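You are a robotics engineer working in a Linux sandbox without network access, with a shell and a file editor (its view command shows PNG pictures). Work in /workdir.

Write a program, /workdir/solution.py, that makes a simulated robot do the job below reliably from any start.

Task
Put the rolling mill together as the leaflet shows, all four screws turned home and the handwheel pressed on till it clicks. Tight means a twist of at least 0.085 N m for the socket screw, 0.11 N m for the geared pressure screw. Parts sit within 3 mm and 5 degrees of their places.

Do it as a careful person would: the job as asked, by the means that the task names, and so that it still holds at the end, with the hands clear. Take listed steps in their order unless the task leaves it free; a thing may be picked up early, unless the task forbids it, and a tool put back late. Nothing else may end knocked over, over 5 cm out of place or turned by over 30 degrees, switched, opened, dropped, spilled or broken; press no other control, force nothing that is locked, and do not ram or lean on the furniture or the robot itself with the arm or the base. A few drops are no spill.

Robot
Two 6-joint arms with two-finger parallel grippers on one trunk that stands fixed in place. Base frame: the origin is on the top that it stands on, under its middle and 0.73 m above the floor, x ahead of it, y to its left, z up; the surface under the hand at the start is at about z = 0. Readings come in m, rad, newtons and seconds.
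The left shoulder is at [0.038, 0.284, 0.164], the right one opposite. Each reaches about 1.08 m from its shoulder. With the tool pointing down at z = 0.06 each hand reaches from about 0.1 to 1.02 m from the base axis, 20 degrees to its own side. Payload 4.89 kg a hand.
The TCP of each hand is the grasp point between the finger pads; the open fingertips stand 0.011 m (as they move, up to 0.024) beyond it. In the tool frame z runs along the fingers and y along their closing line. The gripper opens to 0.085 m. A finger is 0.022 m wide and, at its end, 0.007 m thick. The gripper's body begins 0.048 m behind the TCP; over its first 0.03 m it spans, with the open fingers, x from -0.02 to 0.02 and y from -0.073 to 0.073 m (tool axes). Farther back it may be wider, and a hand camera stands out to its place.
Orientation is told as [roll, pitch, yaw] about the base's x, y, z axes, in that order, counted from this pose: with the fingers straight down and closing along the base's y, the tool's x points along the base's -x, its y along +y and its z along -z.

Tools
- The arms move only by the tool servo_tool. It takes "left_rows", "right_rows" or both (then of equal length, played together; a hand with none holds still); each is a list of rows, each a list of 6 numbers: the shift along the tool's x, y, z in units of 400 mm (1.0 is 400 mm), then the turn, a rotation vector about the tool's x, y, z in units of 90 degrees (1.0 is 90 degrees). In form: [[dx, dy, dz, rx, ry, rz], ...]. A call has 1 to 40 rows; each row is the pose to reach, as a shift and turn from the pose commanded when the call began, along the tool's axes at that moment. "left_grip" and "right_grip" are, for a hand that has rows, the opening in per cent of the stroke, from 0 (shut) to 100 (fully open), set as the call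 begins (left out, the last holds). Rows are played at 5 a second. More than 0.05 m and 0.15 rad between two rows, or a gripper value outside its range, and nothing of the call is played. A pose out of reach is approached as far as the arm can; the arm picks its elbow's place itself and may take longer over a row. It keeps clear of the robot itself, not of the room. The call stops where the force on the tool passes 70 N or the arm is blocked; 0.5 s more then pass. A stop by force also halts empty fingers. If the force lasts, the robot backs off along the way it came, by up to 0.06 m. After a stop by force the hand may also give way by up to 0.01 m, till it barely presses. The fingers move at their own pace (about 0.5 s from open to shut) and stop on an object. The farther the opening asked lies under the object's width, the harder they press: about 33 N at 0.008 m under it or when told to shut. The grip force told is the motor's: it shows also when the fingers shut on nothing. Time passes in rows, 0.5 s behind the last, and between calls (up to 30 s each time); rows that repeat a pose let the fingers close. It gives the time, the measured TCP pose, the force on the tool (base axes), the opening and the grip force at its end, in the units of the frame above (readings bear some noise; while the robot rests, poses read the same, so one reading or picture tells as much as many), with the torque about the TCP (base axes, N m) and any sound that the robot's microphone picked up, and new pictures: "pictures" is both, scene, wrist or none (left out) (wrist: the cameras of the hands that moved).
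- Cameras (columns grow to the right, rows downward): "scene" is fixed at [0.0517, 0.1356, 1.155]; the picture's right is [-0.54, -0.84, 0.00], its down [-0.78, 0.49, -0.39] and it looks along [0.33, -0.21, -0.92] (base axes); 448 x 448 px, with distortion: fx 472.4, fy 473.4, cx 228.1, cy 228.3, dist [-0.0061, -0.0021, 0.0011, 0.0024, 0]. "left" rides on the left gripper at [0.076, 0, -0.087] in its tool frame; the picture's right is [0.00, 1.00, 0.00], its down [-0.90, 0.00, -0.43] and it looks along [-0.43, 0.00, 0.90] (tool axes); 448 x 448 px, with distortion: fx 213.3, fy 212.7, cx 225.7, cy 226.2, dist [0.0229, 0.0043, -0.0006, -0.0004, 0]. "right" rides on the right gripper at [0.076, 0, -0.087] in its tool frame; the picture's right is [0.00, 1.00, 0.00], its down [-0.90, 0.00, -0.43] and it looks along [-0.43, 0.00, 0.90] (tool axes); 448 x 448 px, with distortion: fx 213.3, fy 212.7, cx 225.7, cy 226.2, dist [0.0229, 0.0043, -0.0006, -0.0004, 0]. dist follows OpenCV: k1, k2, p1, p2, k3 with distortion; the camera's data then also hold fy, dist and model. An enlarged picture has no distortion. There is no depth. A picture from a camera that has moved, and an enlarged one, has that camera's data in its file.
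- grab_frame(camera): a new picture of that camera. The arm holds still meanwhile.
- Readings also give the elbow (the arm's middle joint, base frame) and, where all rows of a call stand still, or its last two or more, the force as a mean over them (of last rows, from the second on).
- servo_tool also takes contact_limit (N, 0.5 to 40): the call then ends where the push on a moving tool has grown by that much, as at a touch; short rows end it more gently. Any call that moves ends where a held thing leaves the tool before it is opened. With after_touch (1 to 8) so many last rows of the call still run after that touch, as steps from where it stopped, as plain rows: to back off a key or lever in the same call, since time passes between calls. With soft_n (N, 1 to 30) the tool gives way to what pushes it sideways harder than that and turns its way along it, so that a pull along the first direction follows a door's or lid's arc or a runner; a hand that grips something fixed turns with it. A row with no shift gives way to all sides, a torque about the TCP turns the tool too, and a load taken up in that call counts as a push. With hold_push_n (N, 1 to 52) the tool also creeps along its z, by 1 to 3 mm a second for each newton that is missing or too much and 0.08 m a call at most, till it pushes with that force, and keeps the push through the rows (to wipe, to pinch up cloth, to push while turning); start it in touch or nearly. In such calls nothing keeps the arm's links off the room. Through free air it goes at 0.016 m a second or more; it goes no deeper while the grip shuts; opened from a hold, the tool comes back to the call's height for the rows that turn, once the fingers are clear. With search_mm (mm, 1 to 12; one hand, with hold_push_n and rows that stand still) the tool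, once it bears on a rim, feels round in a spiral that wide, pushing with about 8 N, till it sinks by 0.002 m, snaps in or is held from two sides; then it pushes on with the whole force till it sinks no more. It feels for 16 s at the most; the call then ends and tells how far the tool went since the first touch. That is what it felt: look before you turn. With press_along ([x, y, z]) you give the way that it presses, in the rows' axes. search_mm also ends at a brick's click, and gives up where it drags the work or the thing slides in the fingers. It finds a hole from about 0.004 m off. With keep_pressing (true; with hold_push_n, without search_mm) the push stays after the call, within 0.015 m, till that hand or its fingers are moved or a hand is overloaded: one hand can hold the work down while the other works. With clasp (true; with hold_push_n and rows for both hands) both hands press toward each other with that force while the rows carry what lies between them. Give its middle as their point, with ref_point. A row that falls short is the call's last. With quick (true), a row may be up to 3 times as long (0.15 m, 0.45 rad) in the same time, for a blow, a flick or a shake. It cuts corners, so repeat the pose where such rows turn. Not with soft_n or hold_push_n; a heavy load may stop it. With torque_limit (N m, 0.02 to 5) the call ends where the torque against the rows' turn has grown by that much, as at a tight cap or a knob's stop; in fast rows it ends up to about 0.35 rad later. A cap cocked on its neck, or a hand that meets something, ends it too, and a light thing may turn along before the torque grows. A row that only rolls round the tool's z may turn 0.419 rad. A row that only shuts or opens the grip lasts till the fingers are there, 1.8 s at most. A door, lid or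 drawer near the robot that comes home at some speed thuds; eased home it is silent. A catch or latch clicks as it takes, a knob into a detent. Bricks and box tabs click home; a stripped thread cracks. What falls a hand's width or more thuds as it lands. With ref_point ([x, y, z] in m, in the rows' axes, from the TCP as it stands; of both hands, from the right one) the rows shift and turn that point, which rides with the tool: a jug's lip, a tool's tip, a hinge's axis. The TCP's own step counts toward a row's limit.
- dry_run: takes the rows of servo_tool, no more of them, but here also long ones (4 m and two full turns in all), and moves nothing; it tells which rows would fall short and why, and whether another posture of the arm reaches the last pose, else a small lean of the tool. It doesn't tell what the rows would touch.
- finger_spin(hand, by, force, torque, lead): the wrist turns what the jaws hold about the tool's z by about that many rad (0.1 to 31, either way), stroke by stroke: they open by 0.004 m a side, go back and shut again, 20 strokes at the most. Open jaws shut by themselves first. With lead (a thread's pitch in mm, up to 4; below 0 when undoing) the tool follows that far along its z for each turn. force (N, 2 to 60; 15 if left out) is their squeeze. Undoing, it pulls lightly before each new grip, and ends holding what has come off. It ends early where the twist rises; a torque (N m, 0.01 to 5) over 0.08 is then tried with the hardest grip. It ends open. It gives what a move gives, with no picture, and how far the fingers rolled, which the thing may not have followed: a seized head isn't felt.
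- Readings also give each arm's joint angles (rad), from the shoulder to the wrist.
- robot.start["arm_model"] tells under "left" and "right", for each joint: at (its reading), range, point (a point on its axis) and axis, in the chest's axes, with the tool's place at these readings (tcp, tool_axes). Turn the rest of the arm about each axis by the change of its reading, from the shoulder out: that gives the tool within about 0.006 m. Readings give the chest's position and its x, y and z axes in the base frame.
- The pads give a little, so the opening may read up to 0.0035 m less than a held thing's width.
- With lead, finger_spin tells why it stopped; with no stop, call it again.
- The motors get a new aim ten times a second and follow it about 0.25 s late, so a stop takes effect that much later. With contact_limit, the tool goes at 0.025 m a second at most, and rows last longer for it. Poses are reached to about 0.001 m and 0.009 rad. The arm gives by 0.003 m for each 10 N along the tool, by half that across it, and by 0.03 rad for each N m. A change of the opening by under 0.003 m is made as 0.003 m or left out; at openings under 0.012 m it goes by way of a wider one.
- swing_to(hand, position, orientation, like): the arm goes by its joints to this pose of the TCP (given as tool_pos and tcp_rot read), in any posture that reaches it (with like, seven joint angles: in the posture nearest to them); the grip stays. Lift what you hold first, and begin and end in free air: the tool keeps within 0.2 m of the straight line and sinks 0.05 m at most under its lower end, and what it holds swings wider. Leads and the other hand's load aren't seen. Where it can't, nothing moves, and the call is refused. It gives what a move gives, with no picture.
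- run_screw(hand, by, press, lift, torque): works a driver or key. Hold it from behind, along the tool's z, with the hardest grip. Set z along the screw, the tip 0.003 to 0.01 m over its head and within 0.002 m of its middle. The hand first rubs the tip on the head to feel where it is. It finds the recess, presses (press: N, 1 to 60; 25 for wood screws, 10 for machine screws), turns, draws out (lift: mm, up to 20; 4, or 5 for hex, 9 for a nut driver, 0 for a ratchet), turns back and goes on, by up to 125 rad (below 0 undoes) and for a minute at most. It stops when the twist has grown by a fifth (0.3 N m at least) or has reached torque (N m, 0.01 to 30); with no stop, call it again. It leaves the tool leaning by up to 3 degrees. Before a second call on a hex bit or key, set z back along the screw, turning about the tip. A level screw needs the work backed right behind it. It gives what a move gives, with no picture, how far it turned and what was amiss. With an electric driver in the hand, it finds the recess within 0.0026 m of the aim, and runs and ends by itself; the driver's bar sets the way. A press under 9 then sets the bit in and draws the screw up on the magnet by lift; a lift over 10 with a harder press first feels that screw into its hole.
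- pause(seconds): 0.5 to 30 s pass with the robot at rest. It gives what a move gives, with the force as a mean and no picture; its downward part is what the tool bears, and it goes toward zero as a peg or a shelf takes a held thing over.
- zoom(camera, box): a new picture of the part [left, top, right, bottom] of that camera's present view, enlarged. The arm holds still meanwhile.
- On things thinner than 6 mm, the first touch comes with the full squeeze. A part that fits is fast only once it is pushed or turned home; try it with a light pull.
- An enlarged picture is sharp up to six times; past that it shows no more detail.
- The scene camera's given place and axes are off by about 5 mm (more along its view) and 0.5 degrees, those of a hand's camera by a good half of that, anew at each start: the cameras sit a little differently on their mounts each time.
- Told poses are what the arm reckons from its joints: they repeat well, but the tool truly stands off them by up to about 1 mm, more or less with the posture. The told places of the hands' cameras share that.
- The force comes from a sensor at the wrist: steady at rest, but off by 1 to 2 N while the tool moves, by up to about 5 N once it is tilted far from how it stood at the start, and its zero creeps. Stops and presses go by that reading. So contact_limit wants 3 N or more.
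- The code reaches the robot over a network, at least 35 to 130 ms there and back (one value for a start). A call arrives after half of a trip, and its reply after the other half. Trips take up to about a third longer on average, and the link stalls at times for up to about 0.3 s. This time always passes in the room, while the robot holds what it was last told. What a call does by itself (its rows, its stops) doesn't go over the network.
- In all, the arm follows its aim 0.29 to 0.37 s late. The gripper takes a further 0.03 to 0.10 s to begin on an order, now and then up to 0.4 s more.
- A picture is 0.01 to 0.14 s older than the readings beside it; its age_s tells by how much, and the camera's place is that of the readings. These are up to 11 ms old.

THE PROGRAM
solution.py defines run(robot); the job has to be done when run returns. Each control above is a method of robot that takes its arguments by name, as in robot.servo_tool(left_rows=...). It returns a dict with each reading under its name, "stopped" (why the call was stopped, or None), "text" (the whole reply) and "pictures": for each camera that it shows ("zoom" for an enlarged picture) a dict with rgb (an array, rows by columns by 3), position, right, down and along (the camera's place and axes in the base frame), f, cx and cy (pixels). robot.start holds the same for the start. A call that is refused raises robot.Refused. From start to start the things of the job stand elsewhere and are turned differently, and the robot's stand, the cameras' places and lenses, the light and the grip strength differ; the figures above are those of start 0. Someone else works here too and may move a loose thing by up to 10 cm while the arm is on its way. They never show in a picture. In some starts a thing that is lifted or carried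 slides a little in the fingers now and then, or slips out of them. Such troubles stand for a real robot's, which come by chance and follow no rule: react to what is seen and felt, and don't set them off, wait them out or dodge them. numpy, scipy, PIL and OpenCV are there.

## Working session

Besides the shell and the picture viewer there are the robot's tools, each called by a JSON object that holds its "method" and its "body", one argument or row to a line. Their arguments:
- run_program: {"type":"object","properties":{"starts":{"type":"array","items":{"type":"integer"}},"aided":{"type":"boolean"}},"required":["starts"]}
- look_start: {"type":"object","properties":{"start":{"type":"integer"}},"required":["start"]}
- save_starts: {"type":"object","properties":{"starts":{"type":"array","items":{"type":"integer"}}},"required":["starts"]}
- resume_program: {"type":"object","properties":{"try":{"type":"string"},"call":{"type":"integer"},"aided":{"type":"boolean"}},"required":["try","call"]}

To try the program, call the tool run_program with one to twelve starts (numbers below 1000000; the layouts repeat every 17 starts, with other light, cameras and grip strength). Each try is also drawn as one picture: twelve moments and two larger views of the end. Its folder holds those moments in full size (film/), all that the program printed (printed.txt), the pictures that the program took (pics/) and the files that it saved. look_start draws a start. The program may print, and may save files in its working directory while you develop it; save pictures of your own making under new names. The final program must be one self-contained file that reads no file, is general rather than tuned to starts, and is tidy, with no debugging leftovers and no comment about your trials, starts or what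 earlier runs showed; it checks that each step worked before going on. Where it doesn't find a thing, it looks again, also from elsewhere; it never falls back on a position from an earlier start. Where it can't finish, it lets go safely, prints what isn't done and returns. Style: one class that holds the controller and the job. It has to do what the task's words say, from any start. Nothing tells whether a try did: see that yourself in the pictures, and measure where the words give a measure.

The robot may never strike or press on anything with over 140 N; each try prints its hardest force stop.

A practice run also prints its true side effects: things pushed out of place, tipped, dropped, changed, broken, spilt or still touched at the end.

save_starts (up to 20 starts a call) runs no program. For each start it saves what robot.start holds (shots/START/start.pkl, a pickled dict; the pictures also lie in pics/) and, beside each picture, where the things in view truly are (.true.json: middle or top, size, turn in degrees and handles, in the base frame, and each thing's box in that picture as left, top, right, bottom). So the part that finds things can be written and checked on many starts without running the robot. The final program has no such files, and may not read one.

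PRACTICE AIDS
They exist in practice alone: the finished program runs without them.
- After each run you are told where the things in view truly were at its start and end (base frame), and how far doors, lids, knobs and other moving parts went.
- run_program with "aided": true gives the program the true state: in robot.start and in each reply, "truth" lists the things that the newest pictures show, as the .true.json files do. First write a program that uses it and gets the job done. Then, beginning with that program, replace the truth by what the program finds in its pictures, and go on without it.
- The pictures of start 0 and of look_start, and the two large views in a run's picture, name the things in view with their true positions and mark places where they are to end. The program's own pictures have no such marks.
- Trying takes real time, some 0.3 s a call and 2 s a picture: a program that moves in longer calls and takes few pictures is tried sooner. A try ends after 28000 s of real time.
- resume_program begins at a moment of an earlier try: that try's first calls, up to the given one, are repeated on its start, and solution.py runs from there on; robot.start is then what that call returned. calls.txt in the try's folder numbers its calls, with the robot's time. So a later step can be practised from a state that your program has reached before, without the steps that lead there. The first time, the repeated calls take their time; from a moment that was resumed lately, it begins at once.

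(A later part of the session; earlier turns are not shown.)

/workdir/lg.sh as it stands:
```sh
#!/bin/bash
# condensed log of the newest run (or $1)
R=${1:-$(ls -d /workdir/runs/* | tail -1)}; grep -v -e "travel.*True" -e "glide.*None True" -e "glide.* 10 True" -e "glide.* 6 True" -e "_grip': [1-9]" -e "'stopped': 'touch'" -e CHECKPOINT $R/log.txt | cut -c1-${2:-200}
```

```bash
cd /workdir; ./lg.sh runs/025_start17 170 | sed -n '15,200p' | grep -v -e "match frame" -e "glide" | head -70
```

```text
[60 t31 r121] find socket screw [(0.58, 220, -174, 4), (0.47, 393, -328, 10), (0.38, 544, 319, 4)]
[60 t31 r121] STEP 0 bearing
[79 t82 r169] calib left 6 [ 0.35  0.39  3.88  0.17  0.15 -0.14] frame [377.24 -79.68  -0.08   0.13  -0.12  -0.  ] [0.55 0.56 0.65 0.56 0.55 0.55]
[86 t90 r179]  match bearing 2 score 0.53 at [640.5  243.02   9.3 ] moved [ 0.17 -1.09  0.37  0.41  0.11  0.26]
[86 t90 r179]  match bearing 2 score 0.49 at [640.72 243.08   8.92] moved [ 0.22  0.06  0.   -0.   -0.   -0.08]
[86 t90 r179]  match bearing 1 score 0.59 at [640.68 242.87   8.92] moved [-0.03 -0.21  0.    0.   -0.   -0.18]
[86 t90 r179] grip bearing left cost 0.99 open 51 tool z [-0.  0. -1.] at [640.68 242.87  30.76]
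[90 t97 r187]  call servo_tool left {'left_grip': 0.0} w30.8 F [-0.7 -0.4  0.1] T [ 0.03 -0.06  0.02] {}
[94 t102 r199]  match bearing 1 score 0.50 at [376.47 -32.55 161.68] moved [-0.48 -0.19 -0.36 -0.03  0.11 -0.  ]
[100 t112 r215] inserted bearing left -0.01388269938451207
[105 t116 r221]  match bearing 1 score 0.59 at [377.18 -32.89  57.36] moved [-0.12  0.08  0.63 -0.02 -0.06 -0.18]
[105 t116 r221] height bearing [0.63 0.59]
[105 t116 r221] STEP 1 bearing
[112 t128 r236]  match bearing 2 score 0.13 at [162.36 -13.36   8.96] moved [-0.52 -0.02 -0.04 -3.81  5.67  0.25]
[112 t128 r236]  match bearing 1 score 0.21 at [162.18 -13.34   8.96] moved [-0.18  0.02  0.    0.   -0.    0.14]
[112 t128 r236] TROUBLE the bearing is not where it was
[135 t148 r266] find bearing [(0.46, 162, -9, 9)]
[142 t160 r278]  match bearing 2 score 0.29 at [160.91  -6.77   8.67] moved [-0.89  2.58 -0.45  3.79  4.23 -0.27]
[142 t160 r278]  match bearing 1 score 0.27 at [160.57  -6.84   8.67] moved [-0.34 -0.07 -0.   -0.    0.   -0.11]
[146 t168 r287]  match bearing 3 score 0.31 at [162.14  -7.05  10.21] moved [ 1.57 -0.2   1.55 -2.23 -8.43 -0.07]
[146 t168 r287]  match bearing 1 score 0.42 at [162.31  -7.08  10.21] moved [ 0.17 -0.03  0.    0.   -0.    0.06]
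[150 t177 r298]  match bearing 4 score 0.28 at [160.87  -7.62  10.05] moved [-1.43 -0.54 -0.16  1.05 -7.62  0.31]
[150 t177 r298]  match bearing 1 score 0.28 at [160.8   -7.45  10.05] moved [-0.07  0.16 -0.    0.   -0.    0.58]
[150 t177 r299] grip bearing left cost 1.44 open 51 tool z [-0.69 -0.27 -0.67] at [176.64  -1.36  25.34]
[154 t184 r305]  call servo_tool left {'left_grip': 0.0} w31.2 F [-0.3  1.8 -0.9] T [-0.14  0.04  0.25] {}
[155 t186 r307] put down [568.58 180.16  36.9 ] z [ 0.5   0.   -0.87]
[169 t203 r338]  match bearing 2 score 0.22 at [582.35 179.93  18.43] moved [ 2.13 -0.05 -4.86  0.46 -1.62  0.32]
[169 t203 r338]  match bearing 2 score 0.16 at [581.74 180.13  16.92] moved [-0.61  0.2   0.   -0.    0.    0.78]
[169 t203 r338]  match bearing 1 score 0.25 at [581.79 179.86  16.92] moved [ 0.06 -0.27  0.    0.   -0.    0.06]
[169 t203 r338] TROUBLE the bearing is not where it was
[187 t211 r356] find bearing [(0.61, 576, 181, 17)]
[194 t220 r366]  match bearing 2 score 0.58 at [576.46 180.1   17.31] moved [ 0.06 -1.09  0.19  0.42 -0.1   0.31]
[194 t220 r366]  match bearing 2 score 0.55 at [576.66 180.23  16.92] moved [ 0.2   0.13  0.    0.    0.   -0.17]
[194 t220 r366]  match bearing 1 score 0.69 at [576.63 179.87  16.92] moved [-0.03 -0.36  0.    0.    0.   -0.18]
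[194 t220 r367] grip bearing left cost 0.02 open 51 tool z [ 0.  0. -1.] at [576.63 179.87  35.76]
[198 t227 r372]  call servo_tool left {'left_grip': 0.0} w30.8 F [-0.6 -0.4  0.4] T [ 0.05 -0.09  0.  ] {}
[199 t228 r375] put down [580.   180.16  35.96] z [ 0.  0. -1.]
[215 t256 r407]  match bearing 2 score 0.49 at [578.84 179.43  16.65] moved [-0.97 -0.33 -0.48  0.37 -0.01 -1.2 ]
[215 t256 r407]  match bearing 2 score 0.48 at [578.92 179.48  16.92] moved [ 0.08  0.05  0.   -0.   -0.    0.17]
[215 t256 r407]  match bearing 1 score 0.63 at [578.76 179.27  16.92] moved [-0.16 -0.21  0.    0.    0.    0.95]
[215 t256 r407] grip bearing left cost 0.03 open 51 tool z [-0.  0. -1.] at [578.76 179.27  35.76]
[219 t262 r413]  call servo_tool left {'left_grip': 0.0} w30.8 F [-0.3 -0.4  0. ] T [ 0.05 -0.1   0.01] {}
[220 t264 r416] put down [580.   180.16  35.96] z [ 0.  0. -1.]
[235 t284 r439]  match bearing 2 score 0.58 at [580.25 179.89  16.91] moved [ 0.49 -0.22 -0.21  0.49  0.03 -0.41]
[235 t284 r439]  match bearing 2 score 0.58 at [580.26 179.85  16.92] moved [ 0.02 -0.04  0.   -0.    0.    0.1 ]
[235 t284 r439]  match bearing 1 score 0.63 at [580.14 179.66  16.92] moved [-0.12 -0.19  0.   -0.   -0.    0.32]
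[235 t284 r439] grip bearing left cost 0.03 open 51 tool z [-0.  0. -1.] at [580.14 179.66  35.76]
[239 t291 r445]  call servo_tool left {'left_grip': 0.0} w30.8 F [-0.1  0.2  0. ] T [-0.03 -0.09  0.01] {}
[240 t293 r447] put down [580.   180.16  35.96] z [ 0.  0. -1.]
[246 t301 r458] TROUBLE the fingers find no hold on the bearing
[256 t315 r471]  match bearing 2 score 0.53 at [580.57 179.55  16.89] moved [ 0.33 -0.21  0.17  0.04  0.21 -0.78]
[256 t315 r471]  match bearing 2 score 0.53 at [580.59 179.51  16.92] moved [ 0.02 -0.04  0.    0.   -0.    0.11]
[256 t315 r471]  match bearing 1 score 0.64 at [580.44 179.41  16.92] moved [-0.14 -0.1   0.   -0.    0.    0.63]
[256 t315 r471] grip bearing left cost 0.02 open 51 tool z [-0.  0. -1.] at [580.44 179.41  35.76]
[260 t322 r476]  call servo_tool left {'left_grip': 0.0} w0.0 F [-0.6 -0.2  0.2] T [ 0.02 -0.09  0.02] {}
[262 t325 r478] TROUBLE the fingers missed the bearing
[281 t336 r497] find bearing [(0.61, 572, 116, 17), (0.0, 581, 180, 17)]
[287 t344 r506]  match bearing 2 score 0.69 at [572.9  115.23  16.31] moved [ 0.8  -0.96 -0.81  0.38 -0.14 -1.08]
[287 t344 r506]  match bearing 2 score 0.60 at [572.67 115.37  16.92] moved [-0.24  0.13 -0.   -0.    0.   -0.09]
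[287 t344 r506]  match bearing 1 score 0.61 at [572.35 115.56  16.92] moved [-0.32  0.2  -0.   -0.    0.    0.09]
[287 t344 r506] TROUBLE the fingers find no hold on the bearing
Traceback (most recent call last):
  File "solution.py", line 1768, in run
    m.step(*LEAFLET_ORDER[k]); m.next = k + 1; m.checkpoint(str(k + 1))
    ~~~~~~^^^^^^^^^^^^^^^^^^^
  File "solution.py", line 1746, in step
    raise RuntimeError(str(trouble))
RuntimeError: the fingers find no hold on the bearing
```

```bash
cd /workdir && ls && wc -l src/* && cat build.sh lg.sh && cat foot/full.py
```

```text
build.sh
foot
lg.sh
pics
runs
shots
solution.py
src
start0
tools
v
  220 src/10_geom.py
  125 src/15_pictures.py
  127 src/20_arm.py
  226 src/30_parts.py
  225 src/35_finding.py
  159 src/50_control.py
   85 src/60_look.py
  137 src/65_survey.py
  263 src/70_handle.py
  106 src/75_drive.py
   80 src/80_job.py
 1753 total
#!/bin/bash
# build.sh FOOTER  -> solution.py
cd /workdir; cat src/[0-9]*.py > solution.py; cat "$1" >> solution.py; python -c "
import importlib.util as u; s=u.spec_from_file_location('s','/workdir/solution.py'); m=u.module_from_spec(s); s.loader.exec_module(m)"
#!/bin/bash
# condensed log of the newest run (or $1)
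R=${1:-$(ls -d /workdir/runs/* | tail -1)}; grep -v -e "travel.*True" -e "glide.*None True" -e "glide.* 10 True" -e "glide.* 6 True" -e "_grip': [1-9]" -e "'stopped': 'touch'" -e CHECKPOINT $R/log.txt | cut -c1-${2:-200}


def run(robot):
    import sys, traceback, json
    sys.path.insert(0, '/workdir/tools')
    import dev
    cfg = json.load(open('/workdir/tools/cfg.json'))
    m = dev.attach(globals())(robot, cfg.get('ck'))
    k = 0
    try:
        if not cfg.get('ck'):
            m.survey(); m.next = 0; m.checkpoint('0')
        for k in range(m.next, cfg.get('last', 16)):
            m.log('STEP', k, LEAFLET_ORDER[k][0])
            m.step(*LEAFLET_ORDER[k]); m.next = k + 1; m.checkpoint(str(k + 1))
        m.withdraw(); m.log('DONE'); print('done', getattr(m, 'troubles', 0))
    except Exception as e:
        traceback.print_exc(file=m.logf); print('failed', k, str(e)[:80])
```

```bash
cd /workdir && cat src/10_geom* src/15_pictures* src/20_arm*
```

```text
import collections
import functools
import itertools
from types import SimpleNamespace as Record

import cv2
import numpy as np
from scipy.spatial.transform import Rotation

MM = 0.001
PI = np.pi
inv = np.linalg.inv
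norm = np.linalg.norm


# ---------------------------------------------------------------- poses

def shift(x=0.0, y=0.0, z=0.0):
    pose = np.eye(4)
    pose[:3, 3] = x, y, z
    return pose


def twist(six):
    """Pose from a shift and a rotation vector."""
    pose = shift(*six[:3])
    pose[:3, :3] = cv2.Rodrigues(np.array(six[3:], float))[0]
    return pose


def untwist(pose):
    return np.r_[pose[:3, 3], Rotation.from_matrix(pose[:3, :3]).as_rotvec()]


def turn(axis, angle):
    six = np.zeros(6)
    six[3 + "xyz".index(axis)] = angle
    return twist(six)


def apply(pose, points):
    return np.asarray(points, float) @ pose[:3, :3].T + pose[:3, 3]


def apart(a, b):
    """One number for how far two poses differ; a radian counts as 0.1 m."""
    cosine = (np.trace(a[:3, :3].T @ b[:3, :3]) - 1) / 2
    return norm(a[:3, 3] - b[:3, 3]) + 0.1 * np.arccos(min(max(cosine, -1.0), 1.0))


def heading(pose):
    return np.arctan2(pose[1, 0], pose[0, 0])


def wrap(angle, period=2 * PI):
    return (angle + period / 2) % period - period / 2


DOWN = np.diag([-1.0, 1.0, -1.0, 1.0])


# ---------------------------------------------------------------- solids (sizes in mm)

def circle(radius, x=0.0, y=0.0, n=28):
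    a = np.arange(n) * 2 * PI / n
    return np.c_[x + radius * np.cos(a), y + radius * np.sin(a)]


def cog(teeth, root, tip, root_width, tip_width):
    """Outline of a spur gear with one tooth on the x axis."""
    tooth = np.array([root - 0.5j * root_width, tip - 0.5j * tip_width,
                      tip + 0.5j * tip_width, root + 0.5j * root_width])
    points = np.concatenate([tooth * np.exp(2j * PI * k / teeth) for k in range(teeth)])
    return np.c_[points.real, points.imag]


def prism(outline, z0, z1, tone, pose=np.eye(4), holes=()):
    """A counter-clockwise outline drawn out along z."""
    loops = [np.array(outline, float) * MM] + [np.array(h, float)[::-1] * MM for h in holes]
    return Record(loops=loops, z0=z0 * MM, z1=z1 * MM, tone=tone, pose=pose, back=inv(pose),
                  a=np.vstack(loops), b=np.vstack([np.roll(v, -1, 0) for v in loops]))


def box(x0, x1, y0, y1, z0, z1, tone, pose=np.eye(4), holes=()):
    x0, x1, y0, y1 = *sorted((x0, x1)), *sorted((y0, y1))
    return prism([(x0, y0), (x1, y0), (x1, y1), (x0, y1)], z0, z1, tone, pose, holes)


def rod(radius, z0, z1, tone, pose=np.eye(4), x=0.0, y=0.0, holes=()):
    return prism(circle(radius, x, y), z0, z1, tone, pose, holes)


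def within(solid, xy):
    """Which of the points lie inside the solid's outline."""
    a, b = solid.a, solid.b
    x, y = xy[:, :1], xy[:, 1:2]
    straddles = (a[:, 1] > y) != (b[:, 1] > y)
    slope = (b[:, 0] - a[:, 0]) / (b[:, 1] - a[:, 1] + 1e-15)
    return (straddles & (x < a[:, 0] + (y - a[:, 1]) * slope)).sum(1) % 2 == 1


def hidden(solids, points, eye):
    """Which of the points have a solid between them and the eye."""
    blocked = np.zeros(len(points), bool)
    for solid in solids:
        p = apply(solid.back, points)
        ray = apply(solid.back, eye) - p
        low = np.r_[solid.a.min(0), solid.z0]
        high = np.r_[solid.a.max(0), solid.z1]
        ta, tb = (low - p) / (ray + 1e-15), (high - p) / (ray + 1e-15)
        t0, t1 = np.minimum(ta, tb).max(1).clip(0), np.maximum(ta, tb).min(1).clip(None, 1)
        near = np.flatnonzero((t0 < t1) & ~blocked)
        if len(solid.a) > 4 and len(near):
            s = p[near, :2] + t0[near, None] * ray[near, :2]
            d = (t1 - t0)[near, None] * ray[near, :2]
            e = solid.b - solid.a
            wx, wy = solid.a[:, 0] - s[:, :1], solid.a[:, 1] - s[:, 1:]
            det = d[:, :1] * e[:, 1] - d[:, 1:] * e[:, 0] + 1e-18
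            u, v = (wx * e[:, 1] - wy * e[:, 0]) / det, (wx * d[:, 1:] - wy * d[:, :1]) / det
            crosses = ((u >= 0) & (u <= 1) & (v >= 0) & (v <= 1)).any(1)
            near = near[crosses | within(solid, s + d / 2)]
        blocked[near] = True
    return blocked


def edges_of(solids):
    """Rows of start, end, the two faces' normals and whether the edge is sharp."""
    rows = []
    for solid in solids:
        for loop in solid.loops:
            n = len(loop)
            along = np.roll(loop, -1, 0) - loop
            side = np.c_[along[:, 1], -along[:, 0], np.zeros(n)] / norm(along, axis=1)[:, None]
            before, up = np.roll(side, 1, 0), np.tile([0.0, 0.0, 1.0], (n, 1))
            low, high = np.c_[loop, np.full(n, solid.z0)], np.c_[loop, np.full(n, solid.z1)]
            for a, b, n1, n2 in ((high, np.roll(high, -1, 0), side, up), (low, np.roll(low, -1, 0), side, -up),
                                 (low, high, side, before)):
                axes = solid.pose[:3, :3].T
                rows.append(np.c_[apply(solid.pose, a), apply(solid.pose, b), n1 @ axes, n2 @ axes,
                                  (n1 * n2).sum(1) < 0.9])
    return np.vstack(rows)


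def model(solids, spacing):
    """Solids with points spread along those of their edges that can show."""
    edges = edges_of(solids)
    length = norm(edges[:, 3:6] - edges[:, :3], axis=1)
    count = np.maximum(1, np.round(length / (spacing * MM))).astype(int)
    index = np.repeat(np.arange(len(edges)), count)
    part = np.concatenate([(np.arange(n) + 0.5) / n for n in count])
    e = edges[index]
    points = e[:, :3] + (e[:, 3:6] - e[:, :3]) * part[:, None]
    keep = np.ones(len(e), bool)
    for solid in solids:
        for out, back in ((e[:, 6:9], e[:, 9:12]), (e[:, 9:12], e[:, 6:9])):
            p = apply(solid.back, points + (out - back * 0.5 * e[:, 12:]) * 0.1 * MM)
            covered = (p[:, 2] > solid.z0) & (p[:, 2] < solid.z1) & within(solid, p[:, :2])
            p = apply(solid.back, points + (out + back) * 0.1 * MM)
            buried = (p[:, 2] > solid.z0) & (p[:, 2] < solid.z1) & within(solid, p[:, :2])
            p = apply(solid.back, points + (out - back) * 0.1 * MM)
            flush = (p[:, 2] > solid.z0) & (p[:, 2] < solid.z1) & within(solid, p[:, :2])
            keep &= ~(buried | (covered & flush & (e[:, 12] > 0)))
    e, index = e[keep], index[keep]
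    return Record(solids=solids, points=points[keep], along=(e[:, 3:6] - e[:, :3]) / length[index, None],
                  n1=e[:, 6:9], n2=e[:, 9:12], sharp=e[:, 12] > 0, index=index, part=part[keep],
                  size=np.minimum(length[index] / count[index] / (spacing * MM), 1.0))


# ---------------------------------------------------------------- distances

def body(solids, spacing):
    """Solids taken as boxes and cylinders, with points along their edges."""
    places, halves, rounds, points = [], [], [], []
    for solid in solids:
        low, high = np.r_[solid.a.min(0), solid.z0], np.r_[solid.a.max(0), solid.z1]
        half, place = (high - low) / 2, solid.pose @ shift(*(low + high) / 2)
        radii = norm(solid.loops[0] - (low + high)[:2] / 2, axis=1)
        is_round = len(radii) > 8 and radii.min() > 0.8 * radii.max()
        ticks = [np.linspace(-h, h, int(np.ceil(2 * h / (spacing * MM))) + 1) for h in half]
        if is_round:
            ring = circle(half[0], n=max(3 * len(ticks[0]), 8))
            grid = np.c_[np.tile(ring, (len(ticks[2]), 1)), np.repeat(ticks[2], len(ring))]
        else:
            grid = np.vstack([list(itertools.product(*(t if k == axis else t[[0, -1]] for k, t in enumerate(ticks))))
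                              for axis in range(3)])
        places.append(place)
        halves.append(half)
        rounds.append(is_round)
        points.append(apply(place, grid))
    return Record(places=np.array(places), halves=np.array(halves), rounds=np.array(rounds), points=np.vstack(points),
                  counts=np.array([len(p) for p in points]))


def gather(placed):
    """One body from pairs of a body and its pose."""
    return Record(places=np.vstack([pose @ b.places for b, pose in placed]),
                  points=np.vstack([apply(pose, b.points) for b, pose in placed]),
                  **{key: np.concatenate([getattr(b, key) for b, _ in placed]) for key in ("halves", "rounds", "counts")})


def distances(bulk, points, which=slice(None)):
    """Signed distance of each point (columns) from each of the body's solids (rows)."""
    places, halves, rounds = bulk.places[which], bulk.halves[which], bulk.rounds[which]
    p = (points - places[:, None, :3, 3]) @ places[:, :3, :3]
    q = np.abs(p) - halves[:, None]
    q[rounds, :, 0] = np.hypot(p[rounds, :, 0], p[rounds, :, 1]) - halves[rounds, :1]
    q[rounds, :, 1] = -1.0
    return norm(q.clip(0), axis=2) + q.max(2).clip(None, 0)


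def gap(a, b, enough):
    """The distance between two bodies, as far as it is under enough."""
    near = distances(b, a.places[:, :3, 3]) - norm(a.halves, axis=1) < enough
    if not near.any():
        return enough
    of_a, of_b = near.any(0), near.any(1)
    return min(enough, distances(b, a.points[np.repeat(of_a, a.counts)], of_b).min(),
               distances(a, b.points[np.repeat(of_b, b.counts)], of_a).min())


# ---------------------------------------------------------------- pictures

def picture(raw):
    told = shift(*raw["position"])
    axes = np.column_stack([raw["right"], raw["down"], raw["along"]])
    told[:3, :3] = Rotation.from_matrix(axes).as_matrix()
    rgb = np.ascontiguousarray(raw["rgb"])
    tones = cv2.GaussianBlur(np.log(rgb.astype(np.float32) + 25.0), (0, 0), 0.7)
    return Record(rgb=rgb, tones=tones, told=told, pose=told, f=raw["f"], centre=np.array([raw["cx"], raw["cy"]]),
                  covers=[], free=None)


def project(pic, points, pose=None):
    p = apply(inv(pic.pose if pose is None else pose), points)
    return pic.centre + pic.f * p[..., :2] / np.maximum(p[..., 2:], 1e-3)


def sample(image, xy):
    flat = xy.reshape(-1, xy.shape[-2] if xy.ndim > 2 else 1, 2).astype(np.float32)
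    values = cv2.remap(image, flat[..., 0], flat[..., 1], cv2.INTER_LINEAR, borderMode=cv2.BORDER_REPLICATE)
    return values.reshape(xy.shape[:-1] + image.shape[2:])


def showing(shape, pose, pic):
    """Indices of the model's edge points that the picture shows."""
    eye = apply(inv(pose), pic.pose[:3, 3])
    ray = eye - shape.points
    f1, f2 = (ray * shape.n1).sum(1) > 0, (ray * shape.n2).sum(1) > 0
    world = apply(pose, shape.points)
    xy = project(pic, world)
    inside = (xy > 3).all(1) & (xy < np.array(pic.rgb.shape[1::-1]) - 4).all(1) & (world[:, 2] > -3 * MM)
    seen = np.flatnonzero(np.where(shape.sharp, f1 | f2, f1 != f2) & inside)
    if pic.free is not None:
        seen = seen[pic.free[xy[seen, 1].astype(int), xy[seen, 0].astype(int)]]
    lifted = shape.points[seen] + (shape.n1 + shape.n2)[seen] * 0.06 * MM
    keep = ~hidden(shape.solids, lifted, eye)
    for solids, place in pic.covers:
        keep &= ~hidden(solids, apply(inv(place) @ pose, lifted), apply(inv(place), pic.pose[:3, 3]))
    return seen[keep]


def edge_marks(shape, pose, pic, reach):
    """For each edge point in view, the picture's strongest edges across it, up to reach pixels off."""
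    seen = showing(shape, pose, pic)
    if len(seen) < 4:
        return None
    world = apply(pose, shape.points[seen])
    xy = project(pic, world)
    along = project(pic, world + shape.along[seen] @ pose[:3, :3].T * MM) - xy
    length = norm(along, axis=1) + 1e-9
    along /= length[:, None]
    normal = along[:, ::-1] * [1, -1]
    steps = np.arange(-reach - 2, reach + 3)
    line = xy[:, None] + normal[:, None] * steps[:, None]
    ahead, mid, behind = (sample(pic.tones, line + along[:, None] * k) for k in (1.5, 0.0, -1.5))
    profile = (ahead + mid + behind) / 3
    across = norm(profile[:, 2:] - profile[:, :-2], axis=2) / 2
    strength = (across - norm(ahead - behind, axis=2)[:, 1:-1] / 3).clip(0)
    left, here, right = across[:, :-2], across[:, 1:-1], across[:, 2:]
    peaks = np.where((here >= left) & (here > right), strength[:, 1:-1], 0)
    offset = steps[2:-2] + ((left - right) / (2 * np.minimum(left - 2 * here + right, -1e-6))).clip(-0.5, 0.5)
    best = np.argsort(-peaks, axis=1)[:, :4]
    peaks, offset = np.take_along_axis(peaks, best, 1), np.take_along_axis(offset, best, 1)
    return Record(pic=pic, seen=seen, xy=xy, normal=normal, offset=offset,
                  strength=peaks ** 2 / (peaks ** 2 + 0.04 ** 2) * (0.6 + 0.4 * np.tanh(peaks / 0.2)),
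                  weight=shape.size[seen] * np.minimum(length / np.percentile(length, 75), 1.0))


def pull(marks, xy, spread):
    """How far each point is to move across its edge, and how much that counts."""
    gap = marks.offset - ((xy - marks.xy) * marks.normal).sum(1)[:, None]
    match = marks.strength * np.exp(-0.5 * (gap / spread) ** 2)
    total = match.sum(1)
    return (match * gap).sum(1) / (total + 1e-9), marks.weight * total / (total + 0.15)


def solve(marks, pixels, sigma, spreads, start=None):
    """Unknowns, known beforehand to within sigma, that lay pixels(unknowns) on the marked edges."""
    x = np.zeros(len(sigma)) if start is None else start.copy()
    here = pixels(x)
    slopes = [np.empty((len(m.xy), len(x))) for m in marks]
    for k, step in enumerate(np.eye(len(x)) * 1e-5):
        for slope, m, a, b in zip(slopes, marks, here, pixels(x + step)):
            slope[:, k] = ((b - a) * m.normal).sum(1) / 1e-5
    slope = np.vstack(slopes)
    for spread in spreads:
        gap, weight = map(np.concatenate, zip(*(pull(m, xy, spread) for m, xy in zip(marks, pixels(x)))))
        weight = weight / (8 * max(spread, 1.0) ** 2)
        x += np.linalg.solve(slope.T @ (slope * weight[:, None]) + np.diag(sigma ** -2.0),
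                             slope.T @ (gap * weight) - x * sigma ** -2.0)
    return x


def agreement(shape, pose, pics):
    """The share of the model's edges that the pictures bear out."""
    got = total = 0.0
    for marks in filter(None, (edge_marks(shape, pose, pic, 3) for pic in pics)):
        got += marks.weight @ (marks.strength * np.exp(-0.5 * (marks.offset / 1.3) ** 2)).max(1)
        total += marks.weight.sum()
    return got / (total + 10.0)


def fit(shape, pose, pics, sigma, reaches=(12, 6, 3), axes=np.eye(3)):
    """Pose that lays the model on the pictures; sigma bounds its shift and turn along the given axes."""
    sigma = np.array(sigma, float)
    free = sigma > 0
    pivot = shift(*apply(pose, shape.points.mean(0)))
    pivot[:3, :3] = axes
    rest = inv(pivot) @ pose

    def posed(x):
        six = np.zeros(6)
        six[free] = x
        return pivot @ twist(six) @ rest

    x = np.zeros(free.sum())
    for reach in reaches:
        marks = list(filter(None, (edge_marks(shape, posed(x), pic, reach) for pic in pics)))
        if not marks:
            break
        x = solve(marks, lambda v: [project(m.pic, apply(posed(v), shape.points[m.seen])) for m in marks],
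                  sigma[free], np.geomspace(reach / 1.7, max(reach / 4, 0.9), 6), x)
    return posed(x)


# ---------------------------------------------------------------- the arms

HANDS = ("left", "right")
MIRROR = {"left": np.eye(4), "right": np.diag([1.0, -1.0, 1.0, 1.0])}
SHOULDER = np.array([0.06, 0.42, 0.164])
UPPER_ARM, FOREARM, WRIST_OFFSET, WRIST, HAND = 0.425, 0.392, 0.134, 0.1, 0.242
JOINT_LOW = np.array([-2.967, -1.658, 0.035, -1.152, -2.967, -3.054])
JOINT_HIGH = np.array([2.967, 1.955, 2.862, 4.765, 2.967, 3.054])
ARM_RADIUS = 0.047
ROW_UNITS = np.array([0.4] * 3 + [PI / 2] * 3)
RESOLUTION = np.array([0.0006] * 3 + [0.005] * 3)
CAMERA = np.array([0.076, 0.0, -0.087])
UP = np.array([0.0, 0.0, 1.0])


def cross(a, b):
    return np.array([a[1] * b[2] - a[2] * b[1], a[2] * b[0] - a[0] * b[2], a[0] * b[1] - a[1] * b[0]])


def joints(hand, tool, margin=0.0):
    """Joint angles for a tool pose with the elbow up, or None where there are none."""
    tool = MIRROR[hand] @ tool @ MIRROR[hand]
    x, z = tool[:3, 0], tool[:3, 2]
    wrist = tool[:3, 3] - HAND * z - SHOULDER
    radius = np.hypot(wrist[0], wrist[1])
    if radius < WRIST_OFFSET + 0.03:
        return None
    pan = -np.arctan2(wrist[1], wrist[0]) - np.arcsin(WRIST_OFFSET / radius)
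    out, side = np.array([np.cos(pan), -np.sin(pan), 0.0]), np.array([np.sin(pan), np.cos(pan), 0.0])
    link = cross(z, side)
    if norm(link) < 0.25:
        return None
    link /= norm(link)
    far, high = (wrist - WRIST * link) @ out, wrist[2] - WRIST * link[2]
    bend = (far ** 2 + high ** 2 - UPPER_ARM ** 2 - FOREARM ** 2) / (2 * UPPER_ARM * FOREARM)
    if abs(bend) > 1:
        return None
    elbow = np.arccos(bend)
    lift = np.arctan2(far, high) - np.arctan2(FOREARM * np.sin(elbow), UPPER_ARM + FOREARM * bend)
    pitch = (lift + elbow + PI / 2 - np.arctan2(link @ out, link[2]) - JOINT_LOW[3]) % (2 * PI) + JOINT_LOW[3]
    q = np.array([pan, lift, elbow, pitch, np.arccos(-z @ side), np.arctan2(cross(link, x) @ z, -link @ x)])
    slack = margin * np.array([1, 1, 2, 1, 1, 1])
    return q if (q > JOINT_LOW + slack).all() and (q < JOINT_HIGH - margin).all() else None


def posture(hand, q):
    """The tool's pose at these joint angles, and points down the middle of the forearm and wrist."""
    out, side = np.array([np.cos(q[0]), -np.sin(q[0]), 0.0]), np.array([np.sin(q[0]), np.cos(q[0]), 0.0])
    upper, fore, link = (np.sin(a) * out + np.cos(a) * UP for a in (q[1], q[1] + q[2], q[1] + q[2] - q[3] + PI / 2))
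    z = np.sin(q[4]) * cross(side, link) - np.cos(q[4]) * side
    x = np.sin(q[5]) * cross(z, link) - np.cos(q[5]) * link
    elbow = SHOULDER + UPPER_ARM * upper
    first = elbow + FOREARM * fore
    second = first - WRIST_OFFSET * side
    third = second + WRIST * link
    tool = shift(*third + HAND * z)
    tool[:3, :3] = np.column_stack([x, cross(z, x), z])
    spine = np.vstack([np.linspace(elbow, first, 13), np.linspace(first + 0.02 * side, second, 6),
                       np.linspace(second - 0.02 * link, third, 5), np.linspace(third - 0.02 * z, third + 0.1 * z, 5)])
    return MIRROR[hand] @ tool @ MIRROR[hand], apply(MIRROR[hand], spine)


def upper_arm(hand, tool):
    """The base, the shoulder and the upper arm, which may stand in the camera's way: pairs of solids and their pose."""
    q, side = joints(hand, tool), MIRROR[hand][1, 1]
    base = shift(*SHOULDER * [1, side, 1])
    placed = [([rod(76, -164, -145, "black"), rod(62, -145, 75, "black")], base)]
    if q is not None:
        link = [rod(62, 0, 215, "black", turn("x", side * PI / 2)), rod(56, 0, 480, "black", y=-side * 138)]
        placed.append((link, base @ turn("z", -side * q[0]) @ turn("y", q[1])))
    return placed


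def fingertip(width):
    """How far the fingertips stand beyond the TCP at this opening (both in mm)."""
    return 24 - 13 * ((width / 2 - 4) / 38.5) ** 2


def jaws(width, grow=0.0):
    """The palm and the fingers at this opening."""
    half, tip = width / 2, fingertip(width)
    span = max(62, half + 31)
    extents = [(-20, 20, -span, span, -95, -48)]
    for s in (1, -1):
        extents += [(-11, 11, *sorted((s * half, s * (half + 7.5))), tip - 6, tip),
                    (-11, 11, *sorted((s * half, s * (half + 13.5))), tip - 38, tip - 6),
                    (-19, 19, *sorted((s * half, s * (half + 30))), tip - 55, tip - 38),
                    (-20, 20, *sorted((s * 13, s * (half + 31))), -48, min(tip - 50, -30))]
    return [box(*np.add(e, [-grow, grow] * 3), "black") for e in extents]


@functools.cache
def gripper(width):
    """The whole hand with its camera, for telling distances."""
    return body(jaws(width) + [box(-30, 30, -40, 40, -100, -78, "black"), rod(40, -150, -95, "black"),
                               box(-59, -30, -18, 18, -120, -78, "black"), box(30, 62, -18, 18, -125, -98, "black"),
                               box(60, 100, -18, 18, -118, -79, "black")], 7)


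def spaced(poses, metres, radians):
    """Evenly spread poses along a dense path, no further apart than given; the first is left out."""
    steps = np.array([untwist(inv(a) @ b) for a, b in zip(poses, poses[1:])])
    run = np.r_[0, np.cumsum(np.maximum(norm(steps[:, :3], axis=1) / metres, norm(steps[:, 3:], axis=1) / radians))]
    marks = np.interp(np.linspace(0, run[-1], int(run[-1]) + 2)[1:], run, np.arange(len(poses)))
    index = np.minimum(marks.astype(int), len(steps) - 1)
    return [poses[i] @ twist(steps[i] * (m - i)) for i, m in zip(index, marks)]


def sweep(hand, start, goal):
    """The tool's path when all joints turn evenly, or None."""
    a, b = joints(hand, start), joints(hand, goal)
    if a is None or b is None:
        return None
    return [posture(hand, q)[0] for q in np.linspace(a, b, 3 + int(8 * np.abs(b - a).max()))]


def viewpoint(target, distance, yaw, tilt):
    """Tool pose whose camera sees the target, clear of the fingers, from that far and that much off the vertical."""
    tool = turn("z", yaw) @ turn("y", 0.1 - tilt) @ DOWN
    tool[:3, 3] = target - tool[:3, :3] @ (CAMERA + distance * np.array([-np.sin(0.1), 0.0, np.cos(0.1)]))
    return tool


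def upright(x, y, z, yaw=0.0):
    return shift(x, y, z) @ turn("z", yaw) @ DOWN
```

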